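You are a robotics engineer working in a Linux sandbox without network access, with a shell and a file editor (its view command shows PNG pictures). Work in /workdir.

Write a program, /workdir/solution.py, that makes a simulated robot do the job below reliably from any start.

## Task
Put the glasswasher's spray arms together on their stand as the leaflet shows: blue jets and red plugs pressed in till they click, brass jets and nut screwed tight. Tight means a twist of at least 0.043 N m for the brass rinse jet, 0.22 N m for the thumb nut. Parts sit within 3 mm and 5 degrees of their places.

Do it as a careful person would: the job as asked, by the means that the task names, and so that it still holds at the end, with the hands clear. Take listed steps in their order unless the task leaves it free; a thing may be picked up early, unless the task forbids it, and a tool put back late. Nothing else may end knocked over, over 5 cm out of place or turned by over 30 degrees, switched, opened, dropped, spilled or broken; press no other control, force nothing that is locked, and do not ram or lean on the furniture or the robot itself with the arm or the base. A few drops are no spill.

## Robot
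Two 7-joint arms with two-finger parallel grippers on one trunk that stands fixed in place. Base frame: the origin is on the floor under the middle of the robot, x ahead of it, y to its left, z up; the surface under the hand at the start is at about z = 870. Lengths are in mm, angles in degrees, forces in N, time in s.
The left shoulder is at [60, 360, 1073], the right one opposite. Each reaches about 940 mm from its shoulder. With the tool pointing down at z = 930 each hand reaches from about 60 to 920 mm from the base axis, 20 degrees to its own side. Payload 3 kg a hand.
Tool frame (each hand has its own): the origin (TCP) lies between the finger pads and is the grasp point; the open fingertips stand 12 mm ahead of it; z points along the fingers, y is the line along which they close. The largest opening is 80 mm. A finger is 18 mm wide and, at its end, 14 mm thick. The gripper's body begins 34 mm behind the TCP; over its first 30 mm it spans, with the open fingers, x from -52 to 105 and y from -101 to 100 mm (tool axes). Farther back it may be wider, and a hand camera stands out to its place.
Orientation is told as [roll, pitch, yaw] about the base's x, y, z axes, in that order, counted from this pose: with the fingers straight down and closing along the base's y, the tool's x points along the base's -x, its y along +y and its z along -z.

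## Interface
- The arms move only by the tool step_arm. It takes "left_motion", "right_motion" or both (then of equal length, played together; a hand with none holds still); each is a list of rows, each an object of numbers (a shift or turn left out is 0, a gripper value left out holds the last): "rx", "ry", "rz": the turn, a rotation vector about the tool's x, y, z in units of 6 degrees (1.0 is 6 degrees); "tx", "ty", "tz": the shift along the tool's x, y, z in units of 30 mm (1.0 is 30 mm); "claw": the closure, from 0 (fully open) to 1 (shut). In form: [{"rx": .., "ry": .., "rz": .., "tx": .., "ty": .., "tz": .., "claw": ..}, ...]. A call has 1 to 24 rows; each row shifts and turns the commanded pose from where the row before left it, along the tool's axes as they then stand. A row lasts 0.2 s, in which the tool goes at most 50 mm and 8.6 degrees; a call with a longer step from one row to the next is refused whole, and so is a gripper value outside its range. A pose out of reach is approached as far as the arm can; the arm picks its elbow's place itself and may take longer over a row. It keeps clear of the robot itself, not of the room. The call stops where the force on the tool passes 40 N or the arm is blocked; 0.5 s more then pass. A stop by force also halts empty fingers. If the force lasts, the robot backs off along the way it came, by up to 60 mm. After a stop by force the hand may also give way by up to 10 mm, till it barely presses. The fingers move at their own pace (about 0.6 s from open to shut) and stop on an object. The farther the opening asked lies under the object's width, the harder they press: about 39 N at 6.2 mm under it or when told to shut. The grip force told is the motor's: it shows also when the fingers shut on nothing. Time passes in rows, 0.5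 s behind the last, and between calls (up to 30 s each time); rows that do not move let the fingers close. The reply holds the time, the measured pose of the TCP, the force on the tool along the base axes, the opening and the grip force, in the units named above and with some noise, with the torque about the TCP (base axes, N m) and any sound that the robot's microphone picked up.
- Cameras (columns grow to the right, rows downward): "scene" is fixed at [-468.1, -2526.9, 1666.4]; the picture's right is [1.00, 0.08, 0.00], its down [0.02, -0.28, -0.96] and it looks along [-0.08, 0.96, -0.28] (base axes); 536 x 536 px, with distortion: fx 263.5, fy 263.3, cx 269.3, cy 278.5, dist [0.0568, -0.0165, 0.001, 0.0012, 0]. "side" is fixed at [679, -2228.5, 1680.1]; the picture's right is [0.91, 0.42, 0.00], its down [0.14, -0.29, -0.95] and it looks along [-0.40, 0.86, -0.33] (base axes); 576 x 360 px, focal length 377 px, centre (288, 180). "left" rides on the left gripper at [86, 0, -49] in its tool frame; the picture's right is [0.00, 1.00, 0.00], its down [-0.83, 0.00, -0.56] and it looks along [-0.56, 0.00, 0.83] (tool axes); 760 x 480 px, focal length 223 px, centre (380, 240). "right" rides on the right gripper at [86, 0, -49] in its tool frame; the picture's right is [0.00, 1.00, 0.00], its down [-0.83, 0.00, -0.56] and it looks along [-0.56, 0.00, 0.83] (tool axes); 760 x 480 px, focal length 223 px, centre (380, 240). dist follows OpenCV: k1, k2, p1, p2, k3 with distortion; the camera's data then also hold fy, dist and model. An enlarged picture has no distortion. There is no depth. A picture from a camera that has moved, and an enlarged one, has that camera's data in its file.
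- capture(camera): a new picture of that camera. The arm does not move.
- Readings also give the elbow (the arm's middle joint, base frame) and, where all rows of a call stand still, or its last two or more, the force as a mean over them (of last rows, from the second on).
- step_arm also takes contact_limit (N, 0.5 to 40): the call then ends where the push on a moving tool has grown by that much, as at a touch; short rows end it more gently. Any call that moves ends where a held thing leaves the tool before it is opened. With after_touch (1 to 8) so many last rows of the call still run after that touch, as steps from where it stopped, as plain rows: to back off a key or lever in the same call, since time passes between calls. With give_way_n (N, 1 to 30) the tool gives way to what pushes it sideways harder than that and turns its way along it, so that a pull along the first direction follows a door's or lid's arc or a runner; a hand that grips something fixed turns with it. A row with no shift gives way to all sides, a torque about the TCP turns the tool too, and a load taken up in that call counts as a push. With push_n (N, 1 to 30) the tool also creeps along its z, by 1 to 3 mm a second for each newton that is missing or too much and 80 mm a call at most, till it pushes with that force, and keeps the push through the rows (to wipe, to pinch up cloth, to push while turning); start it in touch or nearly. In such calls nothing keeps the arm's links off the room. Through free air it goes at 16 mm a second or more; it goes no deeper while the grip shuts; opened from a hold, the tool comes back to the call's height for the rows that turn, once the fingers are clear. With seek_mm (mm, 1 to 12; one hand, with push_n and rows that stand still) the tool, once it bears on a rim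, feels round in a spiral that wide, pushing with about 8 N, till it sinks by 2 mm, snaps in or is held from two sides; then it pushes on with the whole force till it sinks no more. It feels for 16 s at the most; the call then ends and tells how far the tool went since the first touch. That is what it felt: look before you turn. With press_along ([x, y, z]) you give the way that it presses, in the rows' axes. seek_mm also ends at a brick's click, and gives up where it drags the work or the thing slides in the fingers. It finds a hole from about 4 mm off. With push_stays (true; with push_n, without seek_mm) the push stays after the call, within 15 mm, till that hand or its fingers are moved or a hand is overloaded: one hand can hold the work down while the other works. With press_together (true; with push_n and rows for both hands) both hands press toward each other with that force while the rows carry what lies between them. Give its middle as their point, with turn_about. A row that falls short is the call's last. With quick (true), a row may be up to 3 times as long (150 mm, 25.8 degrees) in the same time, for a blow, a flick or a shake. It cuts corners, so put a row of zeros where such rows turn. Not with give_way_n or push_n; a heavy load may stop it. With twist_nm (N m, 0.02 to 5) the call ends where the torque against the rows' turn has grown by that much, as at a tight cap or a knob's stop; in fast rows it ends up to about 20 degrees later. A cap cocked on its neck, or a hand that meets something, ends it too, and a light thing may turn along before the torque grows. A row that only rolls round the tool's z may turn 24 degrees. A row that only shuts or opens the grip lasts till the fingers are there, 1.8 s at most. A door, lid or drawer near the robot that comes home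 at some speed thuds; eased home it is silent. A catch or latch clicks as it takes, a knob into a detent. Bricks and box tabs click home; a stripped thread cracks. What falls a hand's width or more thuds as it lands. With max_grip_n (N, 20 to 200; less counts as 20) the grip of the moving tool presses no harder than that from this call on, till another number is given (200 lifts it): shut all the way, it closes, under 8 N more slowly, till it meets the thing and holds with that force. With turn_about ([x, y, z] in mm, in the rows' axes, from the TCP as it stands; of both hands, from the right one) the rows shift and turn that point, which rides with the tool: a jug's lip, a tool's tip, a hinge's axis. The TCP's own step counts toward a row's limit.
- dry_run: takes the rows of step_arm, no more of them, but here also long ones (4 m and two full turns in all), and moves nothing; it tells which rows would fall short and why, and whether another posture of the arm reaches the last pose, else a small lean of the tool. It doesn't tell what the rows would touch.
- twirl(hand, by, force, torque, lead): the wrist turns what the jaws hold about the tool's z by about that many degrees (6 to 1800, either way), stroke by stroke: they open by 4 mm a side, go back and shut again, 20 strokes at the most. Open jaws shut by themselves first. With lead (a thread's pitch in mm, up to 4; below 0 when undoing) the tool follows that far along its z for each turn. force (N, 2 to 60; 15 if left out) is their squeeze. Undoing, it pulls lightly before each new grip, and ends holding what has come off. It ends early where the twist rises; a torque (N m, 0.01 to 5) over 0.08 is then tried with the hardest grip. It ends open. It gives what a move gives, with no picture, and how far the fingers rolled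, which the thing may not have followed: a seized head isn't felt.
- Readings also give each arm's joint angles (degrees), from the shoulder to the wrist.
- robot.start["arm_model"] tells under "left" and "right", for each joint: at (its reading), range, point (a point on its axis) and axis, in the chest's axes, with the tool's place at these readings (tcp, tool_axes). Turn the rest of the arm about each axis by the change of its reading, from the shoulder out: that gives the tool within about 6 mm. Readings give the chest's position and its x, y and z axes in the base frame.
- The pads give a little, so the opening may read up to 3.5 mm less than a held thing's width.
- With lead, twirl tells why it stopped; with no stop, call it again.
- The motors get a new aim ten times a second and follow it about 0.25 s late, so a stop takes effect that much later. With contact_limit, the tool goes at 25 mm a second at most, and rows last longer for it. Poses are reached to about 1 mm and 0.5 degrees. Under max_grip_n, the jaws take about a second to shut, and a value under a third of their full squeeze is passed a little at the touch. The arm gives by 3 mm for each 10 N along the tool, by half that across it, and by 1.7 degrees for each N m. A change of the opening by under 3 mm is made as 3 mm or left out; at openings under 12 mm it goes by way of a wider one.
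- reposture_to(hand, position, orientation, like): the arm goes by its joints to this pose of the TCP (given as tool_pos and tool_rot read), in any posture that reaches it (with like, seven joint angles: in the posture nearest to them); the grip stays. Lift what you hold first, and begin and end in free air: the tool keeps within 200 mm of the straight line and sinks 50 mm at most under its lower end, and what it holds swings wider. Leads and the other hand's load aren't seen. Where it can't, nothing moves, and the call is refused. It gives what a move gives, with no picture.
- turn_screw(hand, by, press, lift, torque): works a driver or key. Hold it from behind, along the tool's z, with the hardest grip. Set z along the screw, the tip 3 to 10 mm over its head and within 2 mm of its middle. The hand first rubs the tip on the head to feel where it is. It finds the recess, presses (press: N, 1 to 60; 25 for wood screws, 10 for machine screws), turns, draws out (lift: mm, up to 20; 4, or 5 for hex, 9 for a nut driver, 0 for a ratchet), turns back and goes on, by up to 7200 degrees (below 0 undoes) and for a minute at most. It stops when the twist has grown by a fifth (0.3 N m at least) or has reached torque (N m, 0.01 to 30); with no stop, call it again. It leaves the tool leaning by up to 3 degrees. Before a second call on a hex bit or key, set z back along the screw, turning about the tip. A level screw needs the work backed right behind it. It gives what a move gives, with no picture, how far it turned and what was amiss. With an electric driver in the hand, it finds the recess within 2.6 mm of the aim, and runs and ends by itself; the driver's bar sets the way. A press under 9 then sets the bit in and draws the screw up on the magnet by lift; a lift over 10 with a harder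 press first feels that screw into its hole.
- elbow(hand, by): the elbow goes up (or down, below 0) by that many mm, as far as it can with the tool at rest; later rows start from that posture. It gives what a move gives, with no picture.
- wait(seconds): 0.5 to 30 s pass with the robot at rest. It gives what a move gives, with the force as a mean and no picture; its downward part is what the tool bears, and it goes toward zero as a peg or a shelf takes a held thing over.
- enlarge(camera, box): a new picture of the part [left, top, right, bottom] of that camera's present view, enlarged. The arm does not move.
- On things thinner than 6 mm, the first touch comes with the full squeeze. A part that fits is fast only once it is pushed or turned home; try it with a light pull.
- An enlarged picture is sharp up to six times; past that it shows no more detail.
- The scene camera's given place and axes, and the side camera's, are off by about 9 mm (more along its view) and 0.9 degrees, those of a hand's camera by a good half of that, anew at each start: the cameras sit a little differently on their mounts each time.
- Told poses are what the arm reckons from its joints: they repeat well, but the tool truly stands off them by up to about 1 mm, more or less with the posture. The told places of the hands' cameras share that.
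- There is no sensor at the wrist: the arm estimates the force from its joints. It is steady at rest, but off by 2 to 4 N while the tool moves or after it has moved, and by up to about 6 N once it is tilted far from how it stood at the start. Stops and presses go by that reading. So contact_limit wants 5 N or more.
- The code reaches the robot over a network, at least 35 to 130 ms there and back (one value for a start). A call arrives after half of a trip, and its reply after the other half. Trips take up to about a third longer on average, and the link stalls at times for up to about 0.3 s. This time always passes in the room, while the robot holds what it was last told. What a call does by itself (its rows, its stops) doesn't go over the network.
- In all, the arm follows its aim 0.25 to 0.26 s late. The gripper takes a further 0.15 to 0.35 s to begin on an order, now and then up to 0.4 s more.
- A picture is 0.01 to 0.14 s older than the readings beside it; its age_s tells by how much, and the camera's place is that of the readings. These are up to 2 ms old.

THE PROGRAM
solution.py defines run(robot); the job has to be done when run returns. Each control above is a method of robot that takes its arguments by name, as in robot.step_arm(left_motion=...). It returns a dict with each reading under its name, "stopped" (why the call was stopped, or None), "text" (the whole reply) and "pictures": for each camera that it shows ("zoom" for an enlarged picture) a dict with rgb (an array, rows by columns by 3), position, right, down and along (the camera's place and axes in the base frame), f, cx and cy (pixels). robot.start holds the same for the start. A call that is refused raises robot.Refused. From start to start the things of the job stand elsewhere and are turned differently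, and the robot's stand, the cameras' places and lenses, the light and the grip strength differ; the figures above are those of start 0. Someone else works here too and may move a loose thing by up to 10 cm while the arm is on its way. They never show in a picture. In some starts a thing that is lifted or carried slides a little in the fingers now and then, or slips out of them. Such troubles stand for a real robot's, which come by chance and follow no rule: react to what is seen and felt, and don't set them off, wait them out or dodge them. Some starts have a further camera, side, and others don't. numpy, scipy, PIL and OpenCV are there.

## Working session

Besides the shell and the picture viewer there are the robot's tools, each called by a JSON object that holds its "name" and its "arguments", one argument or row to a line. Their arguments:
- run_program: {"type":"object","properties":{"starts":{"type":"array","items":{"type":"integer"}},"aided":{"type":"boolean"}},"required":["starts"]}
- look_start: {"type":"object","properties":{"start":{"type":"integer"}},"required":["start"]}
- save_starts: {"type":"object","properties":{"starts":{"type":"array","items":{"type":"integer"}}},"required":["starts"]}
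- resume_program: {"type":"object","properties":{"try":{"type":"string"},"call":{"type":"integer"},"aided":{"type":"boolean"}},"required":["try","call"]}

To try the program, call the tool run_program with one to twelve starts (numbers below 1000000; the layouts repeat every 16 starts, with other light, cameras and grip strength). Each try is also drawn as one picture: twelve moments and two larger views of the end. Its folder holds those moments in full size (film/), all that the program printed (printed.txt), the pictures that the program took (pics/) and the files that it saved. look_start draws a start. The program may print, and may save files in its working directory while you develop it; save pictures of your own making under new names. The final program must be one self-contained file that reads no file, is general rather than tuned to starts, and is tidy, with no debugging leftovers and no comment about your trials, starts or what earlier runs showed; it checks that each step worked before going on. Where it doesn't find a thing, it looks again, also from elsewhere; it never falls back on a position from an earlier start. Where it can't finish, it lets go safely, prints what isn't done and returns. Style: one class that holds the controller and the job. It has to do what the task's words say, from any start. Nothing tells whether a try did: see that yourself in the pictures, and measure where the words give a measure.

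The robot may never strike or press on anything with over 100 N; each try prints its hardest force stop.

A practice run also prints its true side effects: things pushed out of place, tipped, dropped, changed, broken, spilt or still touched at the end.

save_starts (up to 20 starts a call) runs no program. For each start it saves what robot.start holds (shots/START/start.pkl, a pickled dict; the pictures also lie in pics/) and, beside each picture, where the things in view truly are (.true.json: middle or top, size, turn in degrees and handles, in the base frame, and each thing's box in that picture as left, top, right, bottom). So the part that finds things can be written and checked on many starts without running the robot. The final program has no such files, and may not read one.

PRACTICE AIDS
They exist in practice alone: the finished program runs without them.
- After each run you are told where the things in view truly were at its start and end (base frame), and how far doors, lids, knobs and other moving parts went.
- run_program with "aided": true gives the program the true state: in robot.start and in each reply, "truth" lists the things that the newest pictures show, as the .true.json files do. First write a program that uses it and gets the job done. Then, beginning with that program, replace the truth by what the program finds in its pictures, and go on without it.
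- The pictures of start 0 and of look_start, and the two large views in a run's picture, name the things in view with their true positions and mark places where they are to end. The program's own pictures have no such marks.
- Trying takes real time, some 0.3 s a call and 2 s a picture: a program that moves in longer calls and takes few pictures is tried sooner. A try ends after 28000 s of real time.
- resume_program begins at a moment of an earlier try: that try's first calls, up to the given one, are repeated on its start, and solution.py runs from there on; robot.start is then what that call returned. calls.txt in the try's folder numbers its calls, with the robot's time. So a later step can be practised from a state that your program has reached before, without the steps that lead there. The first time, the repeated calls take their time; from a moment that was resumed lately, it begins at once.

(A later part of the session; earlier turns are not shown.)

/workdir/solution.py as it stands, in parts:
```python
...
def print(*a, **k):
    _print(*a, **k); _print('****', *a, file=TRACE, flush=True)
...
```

```bash
cd /workdir; sed -n 880,1380p /tmp/all.py
```

```text
        levels = np.array([needed[max(i - 3, 0):i + 4].max() for i in range(0, len(poses), 4)])
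        for _ in range(300):
            levels[1:-1] = np.maximum(levels[1:-1], (levels[:-2] + levels[2:]) / 2)
        poses = np.c_[poses[::4, :2], levels, poses[::4, 3:]]
        if levels.max() > self.bench[2] + 380 or self.arm_room(hand, poses).min() < min(
                self.arm_room(hand, stops[0]), 0) - 8:
            return None
        return np.array([poses[0], *poses, poses[-1], stops[-1]])

    def find_path(self, hand, goal):
        """The direct path or a detour nearer the shoulder that the arm can follow, with a wide berth if possible."""
        def drawn_in(pose):
            inward = unit([60, 360 * SIDES[hand]] - pose[:2])
            return pose + np.r_[90 * inward, 0, 0, 0]

        start = self.pose(hand)
        upright = (drawn_in(start) + drawn_in(goal)) / 2 * [1, 1, 1, 0, 1]
        detours = ([], [upright], [drawn_in(start)], [drawn_in(goal)], [drawn_in(start), drawn_in(goal)],
                   [drawn_in(start), upright, drawn_in(goal)])
        for relief, detour in product((self.map.wide, self.map.near), detours):
            path = self.path(hand, [start, *detour, goal], relief)
            if path is not None:
                rows = motion_rows(np.array([self.tool(hand), *tool_frame(thin(path[1:], 24))]))
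                if not any('fall short' in key for key in self.command('dry_run', **{hand + '_motion': rows})):
                    return path
        return None

    def rest_pose(self, hand):
        return np.array([380, 430 * SIDES[hand], self.bench[2] + 290, 0, 0])

    def travel(self, hand, goal):
        """Take a hand to a pose over the bench, with the other one out of the way."""
        for other in SIDES:
            if other != hand:
                self.rest(other)
        path = self.find_path(hand, goal)
        if path is None and abs(self.joints(hand)[2]) + abs(self.joints(hand)[4]) > 90:
            self.unwind(hand)
            path = self.find_path(hand, goal)
        if path is None:
            self.dead_ends.append(goal)
            raise RuntimeError(f'no free path for the {hand} hand')
        self.move(hand, *path)
        if abs(self.joints(hand)[2]) > 40:
            self.command('elbow', hand=hand, by=200)

    def rest(self, hand):
        """Park a hand beside the work, with its arm in a plain posture."""
        goal = self.rest_pose(hand)
        if norm(self.pose(hand) - goal) > 10:
            path = self.find_path(hand, goal)
            if path is None or self.glide(hand, *path)['stopped'] or abs(self.joints(hand)[2]) > 50:
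                self.unwind(hand)

    def unwind(self, hand):
        """Rise clear of the work and go by the joints to the rest pose, in the posture of the start."""
        goal = self.rest_pose(hand)
        self.glide(hand, raised(self.pose(hand), max(goal[2] - 40 - self.pose(hand)[2], 0)))
        self.command('reposture_to', hand=hand, position=goal[:3].tolist(), orientation=[0, 0, 0],
                     like=list(self.robot.start[hand + '_joint angles']))
        self.yaws[hand] = 0

    # ------------------------------------------------------------ taking pictures

    def view(self, hand, picture):
        """A picture made ready for fitting, with the frames of the room and the tool in its camera's axes.

        The jets and plugs that are home lose their colour, so that they are not taken for loose ones.
        """
        rgb = picture['rgb'].astype(np.float32)
        hsv = cv2.cvtColor(cv2.GaussianBlur(rgb + 1, (0, 0), 1) / np.float32(self.whites[hand]), cv2.COLOR_RGB2HSV)
        hsv[..., 0] = (hsv[..., 0] + 30) % 360
        view = Record(hand=hand, told=self.tool(hand), room=inv(self.camera(hand)), tool=inv(self.mounts[hand]),
                      opening=self.opening(hand), focal=picture['f'],
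                      centre=np.array([picture['cx'], picture['cy']]) - 0.5,
                      soft=cv2.GaussianBlur(16 * np.sqrt(rgb), (0, 0), 0.8), hsv=hsv, fields={}, masks={})
        for part in self.parts:
            for head in part.model.lathes[len(part.kind.lathes):]:
                points = carry(view.room @ part.frame, head.rims[:, :3] * [1.1, 1.1, 1] + head.at)
                if points[:, 2].min() > 10:
                    cv2.fillConvexPoly(hsv, cv2.convexHull(project(view, points).astype(np.int32)), (0, 0, 1))
        return view

    def photograph(self, hand, *regions):
        """An enlarged view that just takes in the regions, each a centre and its reach along x, y and z."""
        corners = np.vstack([centre + grid(*[(-1, 1)] * 3).T * reach for centre, reach in regions])
        whole = self.robot.start['pictures'][hand]
        size = np.array(whole['rgb'].shape[1::-1])
        lens = Record(focal=whole['f'], centre=np.array([whole['cx'], whole['cy']]))
        pixels = np.clip(project(lens, carry(inv(self.camera(hand)), corners)), 0, size)
        half = np.clip((np.ptp(pixels, axis=0) / size).max(), 1 / 6, 1) * size / 2
        centre = np.clip((pixels.min(0) + pixels.max(0)) / 2, half, size - half)
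        box = np.rint(np.r_[centre - half, centre + half]).astype(int).tolist()
        return self.view(hand, self.command('enlarge', camera=hand, box=box)['pictures']['zoom'])

    def scenery(self, view, *left_out):
        """What may hide things in a view, as bodies in the camera's axes."""
        things = [part for part in self.parts if not any(part is other for other in left_out)]
        if self.stand is not None and not any(other is STAND for other in left_out):
            things.append(body(STAND, rigid(*self.stand)))
        bodies = [body(jaws(view.opening)[0], view.tool)] + [body(t.model, view.room @ t.frame) for t in things]
        if self.held and self.held.hand == view.hand and not any(other is self.held for other in left_out):
            bodies.append(body(self.held.model, view.tool @ self.held.frame))
        return bodies

    # ------------------------------------------------------------ finding the stand and calibrating

    def sight_stand(self, view):
        return sighting(view, STAND, lambda at: view.room @ rigid(*at), self.scenery(view, STAND))

    def spot_stand(self, view, level):
        """Seek the stand's blue foot anywhere in a view. Gives the quality of the match and the place."""
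        seen = self.sight_stand(view)
        places = grid(span(350, 950, 5), span(-500, 500, 5), [level])
        foot = circles([(55, 17), (40, 17)], 25)[:, :3]
        share = sample(colour_mask(view, STAND), project(view, carry(seen.place(places), foot))).mean(1)
        guess = places[:, share >= share.max() - 0.05].mean(1)
        guess = best_of(seen, guess, guess[:, None] + grid(around(24, 2), around(24, 2), [0]), 3)
        place = fit([seen], guess, (5, 5, 0.05))
        return share.max() * quality(seen, place), place

    def find_stand(self):
        """Find the stand roughly, in the pictures of the start or else from other directions."""
        level = 870 - TABLE_TOP
        views = [self.view(hand, self.robot.start['pictures'][hand]) for hand in SIDES]
        for turn in (25, -50, 0):
            score, place = max((self.spot_stand(view, level) for view in views), key=lambda found: found[0])
            if score > 0.15:
                self.bench, self.stand = place, place
                self.leaflet = self.leaflet_at(185, 0, -330, 420)
                return
            for hand in SIDES:
                self.move(hand, self.pose(hand) + [-40, 0, 20, 0, turn * SIDES[hand]])
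            views = [self.view(hand, self.command('capture', camera=hand)['pictures'][hand]) for hand in SIDES]
        raise RuntimeError('the stand is not to be seen')

    def calibrate(self):
        """Find how the cameras sit on the hands, from the finger pads and two views each of the stand."""
        pads, stands, sheets = [], [], []
        for hand, side in SIDES.items():
            self.set_jaws(hand, FULL_OPENING)
            for stop in ([-40, 70 * side, 195, -28, -35 * side], [-40, 200 * side, 250, 0, 10 * side]):
                self.travel(hand, np.r_[self.stand, 0, 0] + stop)
                stands.append(self.photograph(hand, (self.stand + [0, 0, 10], (72, 72, 12)),
                                              (self.stand + [0, 0, 125], (12, 12, 12))))
                if stop[3]:
                    sheets.append(self.photograph(hand, (self.stand + [270, 0, 70], (30, 330, 70))))
            pads.append(self.photograph(hand, (self.pose(hand)[:3], (15, 62, 15))))
        self.solve_mounts(pads, stands)
        for view in sheets:
            view.room = inv(view.told @ self.mounts[view.hand])
        self.measure_leaflet(sheets)

    def solve_mounts(self, pads, stands):
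        """Fit both mounts, the stand's place and a small error in each told pose to the views."""
        mount = {'left': slice(0, 6), 'right': slice(6, 12)}
        guess = np.r_[np.zeros(12), self.stand, np.zeros(3 + 3 * len(stands))]
        spread = np.r_[[4, 4, 4, 0.6, 0.6, 0.6] * 2, 20, 20, 0.5, [0.7] * 3, [0.3] * 3 * len(stands)]

        def mount_of(hand, values):
            return CAMERA_MOUNT @ rigid(*values[mount[hand]])

        def pad_sighting(view):
            return sighting(view, jaws(FULL_OPENING)[1], lambda v: inv(mount_of(view.hand, v)), [])

        def stand_sighting(view, error):
            def place(v):
                told = rigid(*(SIDES[view.hand] * v[15:18] - v[error:error + 3])) @ view.told
                return inv(told @ mount_of(view.hand, v)) @ rigid(*v[12:15])

            return sighting(view, STAND, place, self.scenery(view, STAND))

        def search(seen, values, first, offsets, tolerance):
            trials = np.tile(values[:, None], offsets.shape[1])
            trials[first:first + 3] += offsets
            return best_of(seen, values, trials, tolerance)

        values, sightings = guess, []
        for view in pads:
            sightings.append(pad_sighting(view))
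            values = search(sightings[-1], values, mount[view.hand].start, grid(*[around(12, 1)] * 3), 0.7)
        for error, view in zip(range(18, len(guess), 3), stands):
            sightings.append(stand_sighting(view, error))
            values = search(sightings[-1], values, error, grid(around(18, 1.5), around(18, 1.5), around(8, 2)), 1.5)
        values = fit(sightings, guess, spread, values, windows=(7, 7, 5, 3.5, 2.5))
        if min(quality(seen, values) for seen in sightings) < 0.25:
            raise RuntimeError('the cameras could not be calibrated')
        self.mounts = {hand: mount_of(hand, values) for hand in SIDES}
        self.offsets = {hand: side * values[15:18] for hand, side in SIDES.items()}
        self.bench = self.stand = values[12:15]

    def leaflet_at(self, foot, turn, right, left):
        frame = rigid(*self.bench) @ rigid(foot, 0, TABLE_TOP, rz=turn) @ rigid(ry=LEAFLET_LEAN)
        length = LEAFLET_HEIGHT / np.cos(np.radians(LEAFLET_LEAN))
        return body(model(blocks=[((0, right, LEAFLET_GAP), (3, left, length))]), frame)

    def measure_leaflet(self, views):
        """Find the leaning plane on which two views show the same print, and the sheet's lower and right edges."""
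        greys = [view.soft.mean(2) for view in views]

        def prints(foot, turn, across, up):
            points = carry(self.leaflet_at(foot, turn, 0, 0).frame, grid([0], across, up).T)
            return [sample(grey, project(view, carry(view.room, points))).reshape(len(across), -1)
                    for view, grey in zip(views, greys)]

        def match(trial):
            a, b = (patch - cv2.blur(patch, (5, 5)) for patch in prints(*trial, across, span(12, 125, 3)))
            return (2 * a * b).sum(1) / (a * a + b * b + 10).sum(1)

        def lower_edge(trial):
            return np.diff(prints(*trial, across[right:left], LEAFLET_GAP + np.array([-1, 1]))).mean()

        across = span(-330, 330, 3)
        plane = max(grid(span(170, 290, 2), around(4, 1)).T, key=lambda trial: match(trial).mean())
        gain = np.r_[0, np.cumsum(match(plane) - 0.25)]
        right, left = np.unravel_index(np.triu(gain - gain[:, None]).argmax(), (len(gain),) * 2)
        if left - right > 80:
            foot, turn = max(plane + grid(around(9, 0.5), around(1.5, 0.25)).T, key=lower_edge)
            border = across[right] + span(-12, 40, 0.5)
            brightness = prints(foot, turn, border, span(12, 40, 1))[-1].mean(1)
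            self.leaflet = self.leaflet_at(foot - 1, turn, border[(brightness[6:] - brightness[:-6]).argmax()] + 1, 420)
        self.chart()

    # ------------------------------------------------------------ finding the loose parts

    def on_bench(self, points):
        """Tell which points lie over the part of the bench that is free to work on."""
        return (abs(points - self.bench - [-45, -20, 40]) < [295, 460, 100]).all(-1)

    def likely_places(self, view, kind):
        """Points just over the board at which a view may show a part of this kind."""
        pixels = grid(np.arange(0, view.hsv.shape[1], 4), np.arange(0, view.hsv.shape[0], 4)).T
        points = back_project(view, pixels, self.bench[2] + max(np.mean(kind.band), 8))
        inside = self.on_bench(points)
        if not inside.any():
            return []
        pixels, points = pixels[inside], points[inside]
        scale = scale_at(view, rigid(*np.median(points, 0)))
        if kind.vivid:
            mask = colour_mask(view, kind).astype(np.float32)
            inner, outer = (cv2.GaussianBlur(mask, (0, 0), size * kind.radius * scale) for size in (0.5, 1.2))
            scores = 2 * sample(inner - outer, pixels)
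        else:
            edges, frames = crown(kind, 40, slice(1)), view.room @ rigid(*(points - [0, 0, np.mean(kind.band)]).T)
            scores = in_batches(lambda some: agreement(view, edges, some, 1.5 * scale), frames) - 0.15
        places = []
        while scores.max() > 0.3 and len(places) < kind.count + 4:
            places.append(points[scores.argmax()])
            scores[norm(points - places[-1], axis=1) < 1.4 * kind.radius] = 0
        return places

    def resting_places(self, view, kind, point):
        """Where a part that shows at this point may rest: on the furniture, or nearer by on a mounted arm."""
        rise = np.array([0, 0, max(np.mean(kind.band), 7 * kind.vivid)])
        places, pixel = [point + self.drop(view, point[None] - rise)], project(view, carry(view.room, point[None]))
        for arm in ARMS if kind.vivid else ():
            place = back_project(view, pixel, self.stand[2] + arm.seat + arm.lathes[1].top + rise[2])[0]
            if arm in self.done and place[2] - height(self.map.near, place) < rise[2] + 9:
                places.append(place)
        return places

    def ground(self, points):
        """The heights of what may bear these points. The mounted arms count only for what is up there."""
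        return height(self.map.tops if points[..., 2].mean() > self.bench[2] + 55 else self.map.ground, points)

    def drop(self, view, points):
        """The shortest shift along the line of sight that rests the points on what is under them."""
        steps = around(45, 0.25)
        shifts = steps[:, None] * unit(points.mean(0) - inv(view.room)[:3, 3])
        gaps = (points[:, 2] + shifts[:, 2:] - self.ground(points + shifts[:, None])).min(1)
        lands = (gaps[:-1] >= 0) & (gaps[1:] < 0)
        return shifts[np.argmin(abs(steps[:-1]) + 100 * (gaps[:-1] > 1) + 1000 * ~lands)] * lands.any()

    def plausibility(self, part):
        """How likely a part is to rest like this where it is."""
        ground = self.ground(middle(part) + (part.kind.radius + 4) * grid(*[(-1, 0, 1)] * 2, [0]).T)
        if askew(part):
            return 0.85 if np.ptp(ground) > 3 else 0.65
        if part.kind.stem and tilt(part.frame) < 45:
            return 1.2 if ground[4] > self.bench[2] + 5 else 0.6
        return 0.8 if tilt(part.frame) > 135 else 1

    def locate(self, view, kind, point, others, reach, *hunches):
        """The stance and place in which a part of this kind, with its middle near the point, fits a view best."""
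        def refined(guess):
            lean = 15 if askew(guess) else 0.05
            nudges = grid(around(2.5, 0.5), around(2.5, 0.5), [0], around(lean, 7), around(lean, 7), [0])
            part = refit(view, view.room, guess, others, (3, 3, 4, lean, lean, 15), nudges, 0.5)
            return changed(part, score=likeness(view, part, others) * self.plausibility(part))

        guesses = [guess for stances in kind.stances for guess in first_guesses(view, kind, stances, point, reach)]
        best = surest(map(refined, [*guesses, *hunches]))
        if kind in ARMS and kind in self.lifted:
            return surest([self.settle(view, best), propped(view, best, others)])
        if kind.nozzle or 60 < tilt(best.frame) < 120:
            end_for_end = best.frame @ rigid(z=kind.lathes[0].top + kind.lathes[0].bottom, ry=180)
            best = surest([best, refined(changed(best, model=kind, frame=end_for_end))])
        return self.settle(view, best)

    def settle(self, view, part):
        """Shift a part along the line of sight till it hangs in a holder by its head, or else rests on something."""
        for shape in (head_of(part.kind), part.kind)[int(tilt(part.frame) > 5):]:
            points = carry(part.frame, thin(shape.surface, 1500))
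            if not askew(part) and points[:, 2].min() < self.bench[2] + 55:
                points = np.r_[middle(part)[:2], points[:, 2].min()] + circles([(0, 0), (3.5, 1.5)], 3)[:, :3]
            frame = rigid(*self.drop(view, points)) @ part.frame
            if abs(frame[2, 3] - self.bench[2] - HOLDER_TOP) < 1.5:
                break
        return changed(part, model=shape, frame=frame)

    def spot_parts(self, view):
        """All that looks like a loose part in a view."""
        others = self.scenery(view, *self.loose()) + [body(self.leaflet.model, view.room @ self.leaflet.frame)]
        found = []
        for kind in LEAFLET_ORDER:
            for point in self.likely_places(view, kind) if self.to_find(kind) else []:
                part = surest(self.locate(view, kind, place, others, 0.65 * kind.radius if kind.vivid else 3)
                              for place in self.resting_places(view, kind, point)
                              if in_sight(view, carry(view.room, place[None]), others)[0])
                if part and self.on_bench(middle(part)):
                    doubts = sum(norm(middle(part) - place) < 10 for place in self.phantoms)
                    found.append(changed(part, score=part.score * 0.7 ** doubts))
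        return found

    def loose(self, kind=None):
        return [part for part in self.parts if not part.fitted and (kind is None or part.kind is kind)]

    def mounted(self, kind):
        return next(part for part in self.parts if part.fitted and part.kind is kind)

    def to_find(self, kind):
        """How many parts of this kind should lie loose on the bench."""
        return kind.count - self.done.count(kind) - sum(bool(part) and part.kind is kind
                                                        for part in (self.held, self.pending))

    def replace(self, old, *new):
        self.parts = [part for part in self.parts if part is not old] + list(new)
        self.chart()

    def keep_best(self, found):
        """Of the finds, keep the best ones that there are parts for and that do not overlap."""
        def clash(a, b):
            return any(norm((middle(b) + b.frame[:3, 0] * solid.at[0] - middle(a)) * [1, 1, 0.5])
                       < 0.75 * (a.kind.radius + solid.radius) for solid in b.model.lathes)

        self.parts = [part for part in self.parts if part.fitted]
        for part in sorted(found, key=lambda part: -part.score / part.kind.least - (part.kind in ARMS)):
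            if (part.score > part.kind.least and len(self.loose(part.kind)) < self.to_find(part.kind)
                    and not any(clash(part, other) or clash(other, part) for other in self.parts)):
                self.parts.append(part)
        self.chart()

    def scan(self, hand):
        """Take stock of the bench under a hand. What was known of it ranks under what it shows now."""
        under = rigid(*self.camera(hand)[:2, 3], self.bench[2] + 8, rz=self.pose(hand)[4])
        found = []
        for centre in carry(under, grid((30, 240), (-120, 120), [0]).T):
            view = self.photograph(hand, (centre, (125, 125, 0)))
            others = self.scenery(view, *self.loose())
            for part in self.loose():
                if in_sight(view, carry(view.room, middle(part)[None]), others)[0]:
                    part.score = min(part.score, 1.2 * part.kind.least)
            found += self.spot_parts(view)
        self.keep_best(self.loose() + found)

    def survey(self, kinds, hands=tuple(SIDES)):
        """Scan the bench, from one viewpoint after another, till all parts of these kinds are found."""
        for x, y, yaw in VIEWPOINTS:
            for hand in hands:
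                goal = np.r_[self.bench + [x, y * SIDES[hand], 262], 0, yaw * SIDES[hand]]
                if self.arm_room(hand, goal) > 0:
                    self.travel(hand, goal)
                    self.scan(hand)
                if all(len(self.loose(kind)) == self.to_find(kind) for kind in kinds):
                    return
        self.phantoms.clear()

    # ------------------------------------------------------------ planning grips and where to let go

    def grips(self, part, hands, daring=False):
        """The ways to take hold of a part. The square ones hold it by its round face.

        Daring ones, with the very edges of the pads, are the last resort for a part that is hemmed in.
        """
        axis, solid = part.frame[:3, 2], part.kind.lathes[0]
        ahead = heading(axis if abs(axis[2]) < 0.995 else part.frame[:3, 0])
        yaw, pitch, along, gap = grid(ahead + np.arange(0, 360, 10), span(-25, 55, 5), around(10.5, 1.5), (5, 2.2))
        skew = np.arcsin(np.minimum(abs(rigid(rz=yaw)[:, :3, 1] @ axis), 1))
        square = skew < np.radians(11)
        keep = np.isin(along, (-3, 0, 3)) | square & (abs(axis[2]) < 0.8) | daring
        yaw, pitch, along, gap, skew, square = (values[keep] for values in (yaw, pitch, along, gap, skew, square))
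        r, z = abs(solid.profile - [0, (solid.top + solid.bottom) / 2]).T
        opening = 2 * (np.outer(np.cos(skew), r) + np.outer(np.sin(skew), z)).max(1) + 2 * gap
        width = np.where(skew > np.pi / 4, solid.top - solid.bottom, 2 * solid.radius)
        poses = np.c_[centre_of(part) + along[:, None] * rigid(rz=yaw)[:, :3, 0], pitch, yaw]

        self.chart(part)
        if part.kind in ARMS and self.pinned(part):
            return []
        poses[:, 2] += np.maximum(self.shortfall(poses, width, opening), -10)
        lifts = np.array([0, 1, 2.5, 5, 8, 12])
        hold = np.array([purchase(part, raised(poses, lift)) for lift in lifts])
        margin = clearance(self.map.near, FINGERS, poses, opening) + lifts[:, None]
        costs = (np.where(hold > (0.15 if daring else 0.38), 12 * (1 - hold) ** 2, np.inf)
                 + 0.5 * np.clip(2.5 - margin, 0, 4) + 10 * daring)
        poses[:, 2] += lifts[costs.argmin(0)]
        cost = (costs.min(0) + np.interp(np.degrees(skew), (0, 10, 45, 90), (0, 3.5, 9, 2.5)) + 1.5 * (gap < 5)
                + 0.1 * abs(along) + np.where(self.in_view(poses, middle(part), HOVER), 0, np.inf))
        index, found = np.flatnonzero(cost < np.inf), []
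        for hand in hands if len(index) else ():
            found += [Record(part=part, hand=hand, pose=pose, width=width[i], opening=opening[i], square=square[i],
                             cost=cost[i] + drawback)
                      for i, pose, drawback in zip(index, *self.rate(hand, poses[index], HOVER)) if drawback < np.inf]
        return self.grips(part, hands, True) if self.hemmed_in and not (found or daring) else found

    def pinned(self, part):
        """Tell whether a loose arm reaches under the mounted one, which it would hook if it were lifted."""
        points = carry(part.frame, part.model.surface)
        return (height(self.map.tops, points) > np.maximum(points[:, 2] + 25, self.stand[2] + 50)).any()

    def seat(self, kind, socket):
        """The frame of a part that is home, on the spindle or in the socket that far along its arm."""
        return (self.mounted(kind.arm).frame if socket else rigid(*self.stand)) @ rigid(socket, 0, kind.seat)

    def free_sockets(self, kind):
        """The sockets that may be filled next, or else 0 for the spindle.

        The wide arm is filled from the hub outward. The narrow one would tip unless it is kept in balance.
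        """
        if kind.arm not in self.done:
            return [0]
        filled, sides = self.mounted(kind.arm).filled, (1, -1)
        if kind.arm is NARROW_ARM:
            inner, outer = kind.radii
            sides = np.sign(filled[:1]) if filled else sides
            rows = [np.multiply((inner, -outer, outer, -inner), side) for side in sides]
        else:
            rows = [np.multiply(kind.radii, side) for side in sides]
        return [socket for row in rows for socket in row[~np.isin(row, filled)][:1]]

    def lowered(self, held, points, pitch, yaws):
        """The poses that put a held part's origin on the points, raised where the hand needs it, and by how much."""
        poses = np.c_[np.broadcast_to(points, (len(yaws), 3)), np.full(len(yaws), pitch), yaws]
        poses[:, :3] -= rotate(tool_frame(poses), position(held)[None])[:, 0]
        lack = np.maximum(self.shortfall(poses, held.width, held.width + RELEASE), 0)
        poses[:, 2] += lack
        return poses, lack

    def placing(self, held, leeway=0):
        """The best way to set a held part upright on its seat, or None."""
        kind, pitch, slack, found = held.kind, upright_pitch(held), held.kind.slack + leeway, []
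        stance = tool_frame([0, 0, 0, pitch, 0])
        overhang = carry(stance, position(held)[None])[0, 2] - carry(stance, FINGERS[:, :3])[:, 2].min()
        if abs(pitch) > 60 or not held.square or overhang > kind.proud + slack:
            return None
        turns = np.arange(0, 360, 10)
        yaws = turns + WORK_HEADING - heading((stance @ held.frame)[:3, 0])
        for socket in self.free_sockets(kind):
            poses, lack = self.lowered(held, self.seat(kind, socket)[:3, 3] + [0, 0, kind.proud - 1], pitch, yaws)
            poses, cost = self.rate(held.hand, poses, HOVER)
            cost += np.where(lack < slack + 1, 3 * lack / (slack + 1), np.inf) + 0.25 * max(-40 - pitch, 0)
            if kind.arm:
                cost += 0.02 * abs(socket) + 0.3 * np.maximum(12 - self.hand_room(poses, held.width), 0)
                cost += np.maximum(np.roll(lack, 1), np.roll(lack, -1)) > slack + 2.6
            elif kind in ARMS:
                cost += 0.4 * abs(wrap(turns, 180))
            found.append(Record(pose=poses[cost.argmin()], lack=lack[cost.argmin()], socket=socket, cost=cost.min()))
        return cheapest(found)

    def staging(self, held):
        """The best way to put a held part down on the free table, ready for a better grip, or None."""
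        upright, by_ends = upright_pitch(held), abs(held.frame[1, 2]) > 0.7
        lying = int(by_ends or held.kind.stem > 0 or not -28 < upright < 58)
        level = 0 if by_ends else wrap(upright + 72, 180) + 18 if lying else upright
        pitch = np.clip(level, -20, 55) if lying else level
        table, surface = self.bench[2] + TABLE_TOP, thin(held.kind.surface, 200)
        stance, settled = (tool_frame([0, 0, 0, angle, 0]) @ held.frame for angle in (pitch, level))
        x, y, yaws = grid((-165, -220, -275), around(280, 70), np.arange(0, 360, 15))
        points = np.c_[self.bench[:2] + np.c_[x, y], np.full(len(x), table - rotate(stance, surface)[:, 2].min())]
        needed = np.vstack([rotate(stance, surface), circles([(25, 0), (50, 0)], 20)[:, :3]])
        free = height(self.map.wide, points[:, None] + rotate(rigid(rz=yaws), needed)).max(1) < table + 1
        poses, lack = self.lowered(held, points, pitch, yaws)
        poses, cost = self.rate(held.hand, poses, HOVER)
        cost += np.where(free & (lack < 12), np.maximum(lack - 3, 0), np.inf) + 0.2 * abs(pitch - level) - 0.01 * x
        regrips = np.c_[points[:, :2], np.full((len(x), 2), (table + 16, 45 * lying)),
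                        yaws + heading(settled[:3, 2 * lying])]
        takers = {side_of(self.seat(held.kind, socket)[1, 3] - self.stand[1] * bool(socket))
                  for socket in self.free_sockets(held.kind)}
        cost += np.min([self.rate(hand, regrips, HOVER)[1] for hand in takers], 0)
        cost += 10 * (self.hand_room(regrips, held.width) < 0)
        best = cost.argmin()
        frame = rigid(rz=yaws[best]) @ settled
        frame[:3, 3] = *points[best, :2], table - rotate(frame, surface)[:, 2].min()
        return cheapest([Record(pose=poses[best], frame=frame, cost=cost[best])])

    def choose_grip(self, parts, onwards, hands=tuple(SIDES), near=None):
        """The best grip on one of the parts, counting in what is to follow it: a placing or a staging."""
        grips = [grip for part in parts for grip in self.grips(part, hands)]
        if near is not None:
            grips = [changed(grip, cost=grip.cost + 0.15 * norm((grip.pose - near)[3:])) for grip in grips]
        self.chart()
```

```bash
cd /workdir; sed -n 1380,1900p /tmp/all.py
```

```text
        self.chart()
        best = None
        for onward in onwards:
            known = {}
            for grip in sorted(grips, key=lambda grip: grip.cost):
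                cost = grip.cost + (DETOUR * (1 + grip.part.stagings) if onward == self.staging else 0)
                if best and cost + 3 > best.cost or onward == self.placing and not grip.square:
                    continue
                held = gripped(grip)
                key = grip.hand, *np.rint(np.r_[position(held) / 1.5, 8 * held.frame[:3, 2 * (held.kind not in ARMS)]])
                if key not in known:
                    known[key] = onward(held)
                if known[key]:
                    best = cheapest([best, changed(grip, cost=cost + known[key].cost, onwards=onwards)])
        return best

    def best_post(self, poses, costs, favourite=None):
        """The best hand with the best of these poses, given what else speaks against each, or None."""
        plans = []
        for hand in SIDES:
            wound, cost = self.rate(hand, poses, HOVER)
            cost += costs + 3 * (hand != favourite)
            plans.append(Record(hand=hand, pose=wound[cost.argmin()], cost=cost.min()))
        return cheapest(plans)

    def station(self, part):
        """The best hand, and its pose with the fingers straight down, for work on a part in its place."""
        poses = np.array([[*position(part) + [0, 0, PAD_TIP + part.kind.band[1]], 0, yaw] for yaw in range(0, 360, 10)])
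        lack = np.maximum(-self.hand_room(raised(poses, -10), 2 * part.kind.radius), 0)
        return self.best_post(poses, 0.5 * lack + 8 * ~self.in_view(poses, middle(part), HOVER), part.hand)

    def lookout(self, part):
        """The best hand and pose for seeing a loose part from nearly straight above, or None."""
        poses = np.array([[*middle(part) + [0, 0, 90], 0, yaw] for yaw in range(0, 360, 15)])
        poses[:, :3] -= 65 * tool_frame(poses)[:, :3, 0]
        lack = np.maximum(self.shortfall(poses, 0, FULL_OPENING) + 20, 0)
        poses[:, 2] += lack
        return self.best_post(poses, np.where(self.in_view(poses, middle(part), 0), 0.1 * lack, np.inf))

    def swing(self, kind, turn):
        """The best hand and arc for turning a mounted arm, with the fingers astride its bar, or None."""
        if kind not in self.done:
            return None
        arm, plans, parts = self.mounted(kind), [], self.parts
        self.replace(arm)
        level, width = kind.seat + kind.blocks[0, 1, 2] + 2.5, 2 * kind.blocks[0, 1, 1]
        for angle in {turn, turn - 180 * np.sign(turn) * (abs(turn) > 60)}:
            turns = np.linspace(0, angle + kind.lag * np.sign(angle), int(abs(angle) / 4) + 2)
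            for end, flip in grid((0, 180), (0, 180)).T:
                ways = rigid(rz=heading(arm.frame[:3, 0]) + end + turns)[:, :3, 0]
                poses = np.c_[self.stand + [0, 0, level] + kind.lever * ways, 0 * turns, heading(ways) + flip]
                for hand in SIDES if self.shortfall(poses, width, width + 10).max() < 0 else ():
                    wound, cost = self.rate(hand, poses, 0)
                    plans.append(Record(arm=arm, hand=hand, arc=wound, width=width, cost=cost.max() + 0.02 * abs(angle)
                                        + np.where(np.ptp(wound[:, 4]) > 180, np.inf, 0)))
        self.parts = parts
        self.chart()
        return cheapest(plans)

    def hindrance(self, part, turn):
        """What the best grip on a loose part will cost when its time comes, with the arms about at this heading."""
        earlier, parts = LEAFLET_ORDER[:LEAFLET_ORDER.index(part.kind)], self.parts
        self.parts = [other for other in parts if other.kind not in earlier] + [
            Record(model=kind, frame=rigid(*self.stand + [0, 0, kind.seat + 14], rz=turn + drift), fitted=True)
            for kind in ARMS if kind in earlier for drift in (-4, 4)]
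        cost = min((grip.cost for grip in self.grips(part, SIDES)), default=np.inf)
        self.parts = parts
        self.chart()
        return cost

    def in_the_way(self):
        """The small parts that are hard to grip with the arms on the stand, at their heading for the work."""
        return [part for part in self.loose() if part.kind not in (RING, *ARMS)
                and middle(part)[0] > self.stand[0] - 120 and self.hindrance(part, WORK_HEADING) > 10]

    # ------------------------------------------------------------ looking closely

    def look_at_loose(self, hand, part):
        """Find a loose part anew from close by."""
        kind = part.kind
        view = self.photograph(hand, (middle(part), np.full(3, 60 if kind in ARMS else kind.radius + 8)))
        others = self.scenery(view, part)
        if kind in ARMS:
            trials = grid(around(8, 1), around(8, 1), [0], [0], [0], around(3, 1))
            found = refit(view, view.room, part, others, (3, 3, 0.5, 0.05, 0.05, 3), trials, 1)
            if kind in self.lifted:
                found = surest([found, propped(view, found, others)])
        else:
            found = changed(self.locate(view, kind, middle(part), others, 9, part), stagings=part.stagings)
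        if found.score < 0.8 * kind.least:
            self.phantoms.append(middle(part))
            self.replace(part)
            raise RuntimeError(f'the {kind.name} is not where it was')
        self.replace(part, found)
        return found

    def examine(self, part):
        """Find a loose part anew from over it, where a misjudged height does not displace it."""
        plan = self.lookout(part)
        if plan is None:
            return part
        self.travel(plan.hand, plan.pose)
        return self.look_at_loose(plan.hand, part)

    def look_at_held(self):
        """Measure how the part sits between the fingers, more widely if it has slid. Tells whether it shows."""
        held = self.held
        for margin in (6, 13, 6):
            centre = carry(self.tool(held.hand), middle(held)[None])[0]
            view = self.photograph(held.hand, (centre, np.full(3, held.kind.radius + margin)))
            trials = grid(around(margin, 0.7), [0], around(margin, 0.7), [0], around(2 * margin + 8, 5), [0])
            found = track(view, view.tool, held, self.scenery(view, held), (3, 0.3, 3, 2, 6, 2), trials, 0.6)
            slide = norm(middle(found) - middle(held))
            if found.score > 0.3:
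                held.frame = found.frame
                if slide < 3.5 and found.score > 0.45 * held.kind.vivid:
                    break
        return found.score > 0.3

    def look_at_spindle(self, view):
        """The frame of the stand as a view shows it."""
        trials = grid(around(3, 0.5), around(3, 0.5), [0], [0], [0], [0])
        found = refit(view, view.room, body(STAND, rigid(*self.stand)), self.scenery(view, STAND, self.pending),
                      (2, 2, 0.3, 0.2, 0.2, 0.01), trials, 0.7)
        if found.score < 0.2:
            raise RuntimeError('the stand is not where it was')
        return found.frame

    def fit_arm(self, view, arm, reach):
        """A mounted arm as a view shows it: spun by up to reach, and rocked on the spindle."""
        level = changed(arm, frame=rigid(*self.stand + [0, 0, arm.kind.seat], rz=heading(arm.frame[:3, 0])))
        spin, rock = grid(around(reach, 0.5), around(4, 1))
        trials = trials_for(level, level.frame @ rigid(rz=spin) @ rigid(ry=rock))
        return track(view, view.room, level, self.scenery(view, arm), (0.7, 0.7, 0.5, 2, 2, reach), trials, 1)

    def look_at_arm(self, view, arm, reach):
        """Note how a mounted arm stands. A jet that was just put in goes with it."""
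        found = self.fit_arm(view, arm, reach)
        if found.score < 0.3:
            raise RuntimeError(f'the {arm.kind.name} is not as it was')
        if self.pending and self.pending.kind.arm is arm.kind:
            self.pending.frame = found.frame @ inv(arm.frame) @ self.pending.frame
        arm.frame = found.frame

    def glance_at_arm(self):
        """The arm for the held jet, as the idle hand's camera shows it."""
        arm, idle = self.mounted(self.held.kind.arm), side_of(-SIDES[self.held.hand])
        return self.fit_arm(self.photograph(idle, (position(arm) + [0, 0, 12], (150, 150, 15))), arm, 60)

    def socket_slipped(self, before):
        """Tell whether the touch of the held jet has spun its arm away, since an earlier glance."""
        after = self.glance_at_arm()
        spin = wrap(heading(after.frame[:3, 0]) - heading(before.frame[:3, 0]))
        return min(before.score, after.score) > 0.3 and abs(np.radians(spin) * self.held.socket) > 3

    def look_at_seat(self, hand, kind, socket):
        """Take a picture of a seat. Gives the view and the seat's frame as it shows there."""
        if socket:
            view = self.photograph(hand, (self.seat(kind, socket)[:3, 3], (32, 32, 15)),
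                                   (self.seat(kind, socket / 2)[:3, 3], (14, 14, 5)))
            self.look_at_arm(view, self.mounted(kind.arm), 8)
            return view, self.seat(kind, socket)
        view = self.photograph(hand, (self.stand + [0, 0, 15], (50, 50, 0)), (self.stand + [0, 0, 120], (25, 25, 20)))
        return view, self.look_at_spindle(view) @ rigid(z=kind.seat)

    def measure_gap(self):
        """Find the part that was put in its place. Gives how far it stands over its seat."""
        part, kind = self.pending, self.pending.kind
        view, seat = self.look_at_seat(part.hand, kind, part.socket)
        guess = changed(part, frame=seat @ rigid(rz=heading(part.frame[:3, 0]) * (kind in ARMS)))
        trials = grid([0], [0], span(-1, kind.proud + kind.slack + 6, 0.3), [0], [0], around(8 * (kind in ARMS), 1))
        found = refit(view, view.room, guess, self.scenery(view, part), (0.3, 0.3, 9, 3, 3, 5), trials, 0.5)
        if found.score < (0.45 if kind.vivid else 0.22):
            raise RuntimeError(f'the {kind.name} does not show in its place')
        part.frame = found.frame
        return (inv(seat) @ found.frame)[2, 3]

    def inspect(self):
        """Look down on the stand, and measure anew where it is and how its arms stand."""
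        hand = side_of(self.stand[1])
        self.travel(hand, np.r_[self.stand + [-30, 70 * SIDES[hand], 250], 0, 0])
        view = self.photograph(hand, (self.stand + [0, 0, 70], (150, 150, 50)))
        trials = grid(around(40, 1.5), around(40, 1.5), [0], [0], [0], [0])
        found = track(view, view.room, body(STAND, rigid(*self.stand)), self.scenery(view, STAND),
                      (5, 5, 0.05, 0.01, 0.01, 0.01), trials, 2)
        if found.score > 0.3 and norm(position(found) - self.stand) > 2.5:
            self.stand = position(found)
        for kind in ARMS[::-1]:
            if kind in self.done:
                self.look_at_arm(view, self.mounted(kind), 90)
        self.chart()

    # ------------------------------------------------------------ handling the parts

    def rise(self, hand, distance):
        """Go straight up. After a push the first try falls short by what the arm gave."""
        goal = raised(self.pose(hand), distance)
        for _ in range(2):
            if self.pose(hand)[2] < goal[2] - 3:
                stopped = self.glide(hand, goal, step=20)['stopped']
                if stopped:
                    raise RuntimeError(f'the {hand} hand was stopped: {stopped}')

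    def lower(self, hand, goal, feel, push=8):
        """Come straight down to a pose, feeling the last of the way. Gives how far short the hand stopped."""
        self.move(hand, raised(goal, max(self.pose(hand)[2] - goal[2], feel)), raised(goal, feel))
        self.glide(hand, goal, step=np.clip(feel / 8, 1.5, 4), contact_limit=push)
        return self.pose(hand)[2] - goal[2]

    def back_off(self, hand, trouble):
        """Rise from the work and report the trouble."""
        self.rise(hand, HOVER)
        raise RuntimeError(trouble)

    def pick(self, grip):
        """Look at a part from over the grip, settle the grip on what shows, and lift the part."""
        hand, name = grip.hand, grip.part.kind.name
        self.set_jaws(hand, grip.opening)
        for _ in range(3):
            first = grip.pose
            self.travel(hand, raised(first, HOVER))
            grip = self.choose_grip([self.look_at_loose(hand, grip.part)], grip.onwards, [hand], first)
            if grip is None:
                raise RuntimeError(f'the {name} lies otherwise than it seemed')
            if norm(grip.pose - first) < 12:
                break
        else:
            self.travel(hand, raised(grip.pose, HOVER))
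        if abs(self.opening(hand) - grip.opening) > 1:
            self.set_jaws(hand, grip.opening + 7)
            self.set_jaws(hand, grip.opening)
        if self.lower(hand, grip.pose, 20) > 3:
            self.back_off(hand, f'the fingers met something beside the {name}')
        self.set_jaws(hand, 0)
        width = self.opening(hand) + PAD_GIVE
        if width < 0.65 * grip.width:
            self.set_jaws(hand, grip.opening)
            self.back_off(hand, f'the fingers missed the {name}')
        self.held = gripped(changed(grip, pose=self.pose(hand), width=width,
                                    square=grip.square and abs(width - grip.width) < 2))
        self.replace(grip.part)
        self.lifted.append(grip.part.kind)
        self.rise(hand, 25)

    def let_go(self, part):
        """Open the fingers round the held part, which is then known as given, and rise from it."""
        hand, width = self.held.hand, self.held.width
        self.set_jaws(hand, width + RELEASE)
        self.held = None
        self.replace(None, part)
        self.rise(hand, HOVER)

    def put_down(self):
        """Lay the held part on the free table."""
        self.look_at_held()
        held, plan = self.held, self.staging(self.held)
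        if plan is None:
            raise RuntimeError(f'there is no place to put the {held.kind.name} down')
        held.socket = None
        self.travel(held.hand, raised(plan.pose, 25))
        self.lower(held.hand, plan.pose, 14)
        self.let_go(changed(held, frame=plan.frame, stagings=held.stagings + 1))

    def put_down_here(self):
        """Let the held part go on whatever it meets straight under the hand."""
        held, pose = self.held, self.pose(self.held.hand)
        self.glide(held.hand, raised(pose, self.bench[2] + TABLE_TOP + PAD_TIP - pose[2]), step=4, contact_limit=8)
        self.let_go(changed(held, frame=self.tool(held.hand) @ held.frame))

    def put_in(self, plan):
        """Line the held part up with its seat by sight, lower it there and let it go."""
        held, hand, kind = self.held, self.held.hand, self.held.kind
        held.socket, held.misses = plan.socket, held.misses + 1
        entry = (kind.stem if kind.arm else STAND.top - kind.seat) - (kind.proud - 1)
        hover = raised(plan.pose, entry - plan.lack + 16)
        eye = (tool_frame(hover) @ CAMERA_MOUNT)[2, 3] - self.seat(kind, plan.socket)[2, 3]
        self.travel(hand, raised(hover, max(EYE_HEIGHT - eye, 0)))
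        aim = self.look_at_seat(hand, kind, plan.socket)[1][:3, 3] + [0, 0, kind.proud - 1]
        self.chart()
        if eye < EYE_HEIGHT - 10:
            self.move(hand, hover)
        if not self.look_at_held():
            raise RuntimeError(f'the {kind.name} does not sit well between the fingers')
        (goal,), (lack,) = self.lowered(held, aim, upright_pitch(held), plan.pose[4:])
        if lack > kind.slack + 2.6 or norm(goal - plan.pose) > 15:
            raise RuntimeError(f'the {kind.name} has shifted between the fingers')
        glance = self.glance_at_arm() if kind.arm is NARROW_ARM else None
        if self.lower(hand, raised(goal, -min(lack, 1)), entry - lack + 5, 9) > 3.5:
            self.back_off(hand, f'the {kind.name} did not go in')
        if glance and self.socket_slipped(glance):
            self.back_off(hand, f'the {kind.arm.name} spun away under the {kind.name}')
        self.pending = self.as_placed(held, 0)
        self.let_go(self.pending)

    def as_placed(self, held, misses):
        """The record of a held part once it has been let go over its seat."""
        turn = heading((self.tool(held.hand) @ held.frame)[:3, 0])
        frame = rigid(*self.seat(held.kind, held.socket)[:3, 3] + [0, 0, held.kind.proud], rz=turn)
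        return changed(held, model=head_of(held.kind), frame=frame, fitted=True, fast=False, filled=[],
                       misses=misses)

    def press(self, hand, pose):
        """Push on a jet or plug with the shut fingers, harder and harder, till it clicks. Tells whether it did."""
        self.set_jaws(hand, 0)
        for push in (22, 28, 34):
            self.move(hand, raised(pose, 10), raised(pose, 3))
            reply = self.glide(hand, raised(pose, -38), step=2, contact_limit=push)
            self.rise(hand, pose[2] + 10 - self.pose(hand)[2])
            if 'snap' in str(reply.get('heard')):
                return True
        return False

    def screw(self, hand, pose, kind):
        """Turn a jet or the nut till the twist rises, and try that again. Tells whether it is tight."""
        if self.lower(hand, pose, 12) > 3:
            self.back_off(hand, f'the fingers met something beside the {kind.name}')
        tight = 0
        for _ in range(8):
            before = self.joints(hand)[6]
            reply = self.command('twirl', hand=hand, by=1800, **kind.twist)
            self.yaws[hand] += SIDES[hand] * (self.joints(hand)[6] - before)
            tight = tight + 1 if 'twist' in str(reply['stopped']) else 0
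            if tight == 2 or reply['stopped'] and not tight:
                break
        return tight == 2

    def secure(self):
        """Press or screw home the part that was put in its place, if it takes that, and see that it is home."""
        part, kind = self.pending, self.pending.kind
        if kind.proud or part.misses:
            plan = self.station(part)
            if plan is None:
                raise RuntimeError(f'the {kind.name} is out of reach')
            part.hand = plan.hand
            self.set_jaws(part.hand, 2 * kind.radius + 9)
            self.travel(part.hand, raised(plan.pose, 25))
        hand, gap = part.hand, self.measure_gap()
        if kind.proud and not part.fast:
            level = kind.band[0] + 0.6 if kind.twist else kind.lathes[0].top
            pose = np.r_[position(part) + [0, 0, level + PAD_TIP], plan.pose[3:]]
            part.fast = self.screw(hand, pose, kind) if kind.twist else self.press(hand, pose)
            self.move(hand, raised(np.r_[pose[:3], self.pose(hand)[3:]], 25))
            self.travel(hand, raised(pose, 25))
            gap = self.measure_gap()
        if gap > (2 if part.fast or not kind.proud else 0.5) or kind.twist and not part.fast:
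            part.fast = False
            raise RuntimeError(f'the {kind.name} is not home')
        self.tick_off()

    def tick_off(self):
        """Count the part that was put in its place as home."""
        part, self.pending, self.hemmed_in = self.pending, None, False
        self.done.append(part.kind)
        if part.socket:
            arm = self.mounted(part.kind.arm)
            arm.model, arm.filled = with_insert(arm.model, part.kind, part.socket), [*arm.filled, part.socket]
            self.replace(part)

    def turn_arm(self, plan):
        """Turn a mounted arm on the spindle, with the fingers astride its bar."""
        arm, hand = plan.arm, plan.hand
        self.set_jaws(hand, plan.width + 10)
        self.travel(hand, raised(plan.arc[0], 30))
        if self.lower(hand, plan.arc[0], 24) > 3:
            self.back_off(hand, f'the fingers met the {arm.kind.name}')
        self.set_jaws(hand, plan.width + 1)
        self.move(hand, *plan.arc[1:], contact_limit=12)
        self.set_jaws(hand, plan.width + 10)
        arm.frame = rigid(*position(arm), rz=heading(arm.frame[:3, 0]) + plan.arc[-1, 4] - plan.arc[0, 4])
        self.chart()
        self.rise(hand, HOVER)

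    def turn_to(self, kind, goal):
        """The shortest turn that brings an arm to a heading; none if it is not on the stand yet."""
        return wrap(goal - heading(self.mounted(kind).frame[:3, 0]), 180) if kind in self.done else 0

    def arrange(self, wide, narrow, tolerance):
        """Turn the mounted arms to these headings. The wide one can be reached only while they cross."""
        for _ in range(12):
            self.inspect()
            turn = self.turn_to(WIDE_ARM, wide)
            if abs(turn) > tolerance:
                step = np.clip(turn, -50, 50)
                plan = self.swing(WIDE_ARM, step) or self.swing(
                    NARROW_ARM, self.turn_to(NARROW_ARM, wide - turn + step / 2 + 90))
            elif abs(self.turn_to(NARROW_ARM, narrow)) > tolerance:
                plan = self.swing(NARROW_ARM, self.turn_to(NARROW_ARM, narrow))
            else:
                return
            if plan is None:
                raise RuntimeError('the arms cannot be turned')
            self.turn_arm(plan)
        raise RuntimeError('the arms do not stay as they are turned')

    # ------------------------------------------------------------ the course of the work

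    def next_kind(self):
        return next((kind for kind in LEAFLET_ORDER if self.done.count(kind) < kind.count), None)

    def advance(self):
        """Take the next step that the state of the work calls for."""
        kind = self.next_kind()
        if self.map is None:
            self.find_stand()
            self.chart()
        elif not self.calibrated:
            self.calibrate()
            self.calibrated = True
            self.survey(LEAFLET_ORDER, tuple(SIDES))
        elif self.pending:
            self.secure()
        elif self.dropped():
            raise RuntimeError(f'the {self.held.kind.name} has slipped out')
        elif self.held:
            plan = (self.held.kind is kind and self.held.misses < 3 and not self.turned_away(kind)
                    and self.placing(self.held, 1.2))
            if plan:
                self.put_in(plan)
            else:
                self.put_down()
        elif kind:
            self.fetch(kind)
        else:
            self.arrange(WORK_HEADING, WORK_HEADING - 90, 0.7)
            self.finished = True

    def dropped(self):
        return self.held and self.opening(self.held.hand) < self.held.width - 6

    def turned_away(self, kind):
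        return kind.arm is not None and abs(self.turn_to(kind.arm, WORK_HEADING)) > 15

    def fetch(self, kind):
        """Pick up a part of this kind. What the arms are about to cover is laid aside first."""
        if kind is WIDE_ARM or self.turned_away(kind):
            grip = self.choose_grip(self.in_the_way(), [self.staging])
            if grip:
                return self.pick(grip)
            if kind.arm:
                self.arrange(WORK_HEADING, WORK_HEADING, 6)
        grip = self.choose_grip(self.loose(kind), [self.placing, self.staging])
        if grip is None:
            grip = self.choose_grip([self.examine(part) for part in self.loose(kind)], [self.placing, self.staging])
        if grip:
            return self.pick(grip)
        self.hemmed_in = bool(self.loose(kind))
        if WIDE_ARM in self.done:
            self.uncover(kind)
        raise RuntimeError(f'no {kind.name} was to be ' + ('reached' if self.loose(kind) else 'seen'))

    def uncover(self, kind):
        """Turn the arms away from a part that has come to lie under them, or from where it may lie hidden."""
        turns = [turn for turn in WORK_HEADING + np.array([45, -45, 90, 25, -25, 0])
                 if abs(self.turn_to(WIDE_ARM, turn)) > 12]
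        turn = min(turns, key=lambda turn: min((self.hindrance(part, turn) for part in self.loose(kind)), default=0)
                   + 0.03 * abs(turn - WORK_HEADING))
        self.arrange(turn, turn, 6)

    def recover(self):
        """After a setback, see what is still in the jaws or in its place, and look for what is not."""
        hands = sorted(SIDES, key=lambda hand: -norm(self.pose(hand) - self.rest_pose(hand)))
        self.dead_ends.append(self.pose(hands[0]))
        if self.pending:
            self.pending.misses += 1
            if self.pending.misses > 2 and self.pending.fast:
                self.tick_off()
            elif self.pending.misses > 2:
                self.replace(self.pending)
                self.pending = None
        if self.dropped():
            lost, self.held = self.held, None
            spot = self.pose(lost.hand)[:2]
            if lost.socket is not None and norm(spot - self.seat(lost.kind, lost.socket)[:2, 3]) < 40:
                self.pending = self.as_placed(lost, 2)
                self.replace(None, self.pending)
        if self.calibrated and (not self.held or self.held.kind.arm):
            self.inspect()
        missing = [kind for kind in LEAFLET_ORDER if len(self.loose(kind)) < self.to_find(kind)]
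        if self.calibrated and missing and not self.held:
            self.survey(missing, hands)

    def work(self):
        """Go on step by step till all is done, or till the setbacks at one part become too many."""
        setbacks, troubled = {}, False
        while not self.finished and setbacks.get(len(self.done), 0) < PATIENCE:
            try:
                if troubled and self.map:
                    troubled = False
                    self.recover()
                self.advance()
            except SETBACKS as trouble:
                print(f'Setback: {trouble}.')
                setbacks[len(self.done)], troubled = setbacks.get(len(self.done), 0) + 1, True

    def withdraw(self):
        """Put down what is still held and take both hands away."""
        def attempt(step, *arguments):
            try:
                step(*arguments)
            except SETBACKS as trouble:
                print(f'While withdrawing: {trouble}.')

        for way in (self.put_down, self.put_down_here):
            if self.held:
                attempt(way)
        for hand in SIDES if self.map else ():
            attempt(self.rest, hand)

    def run(self):
        self.work()
        self.withdraw()
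        left = [f'{kind.count - self.done.count(kind)} x {kind.name}' for kind in LEAFLET_ORDER
                if self.done.count(kind) < kind.count]
        print('The spray arms are assembled.' if self.finished else
              'Not done: ' + ', '.join([*left, 'setting the arms crosswise']) + '.')


def run(robot):
    Job(robot).run()
```

```bash
cd /workdir; cat src/[a-z]_*.py > solution.py; cp -r src my/src_final1; cp solution.py my/solution_final1.py; python -c "import ast,sys; ast.parse(open('solution.py').read()); import solution; print('ok')"; grep -n "open(\|pickle\|np.load\|imread\|imwrite" solution.py; df -h /workdir | tail -1
```

```text
ok
/dev/vda        252G   25G   57G  31% /
```

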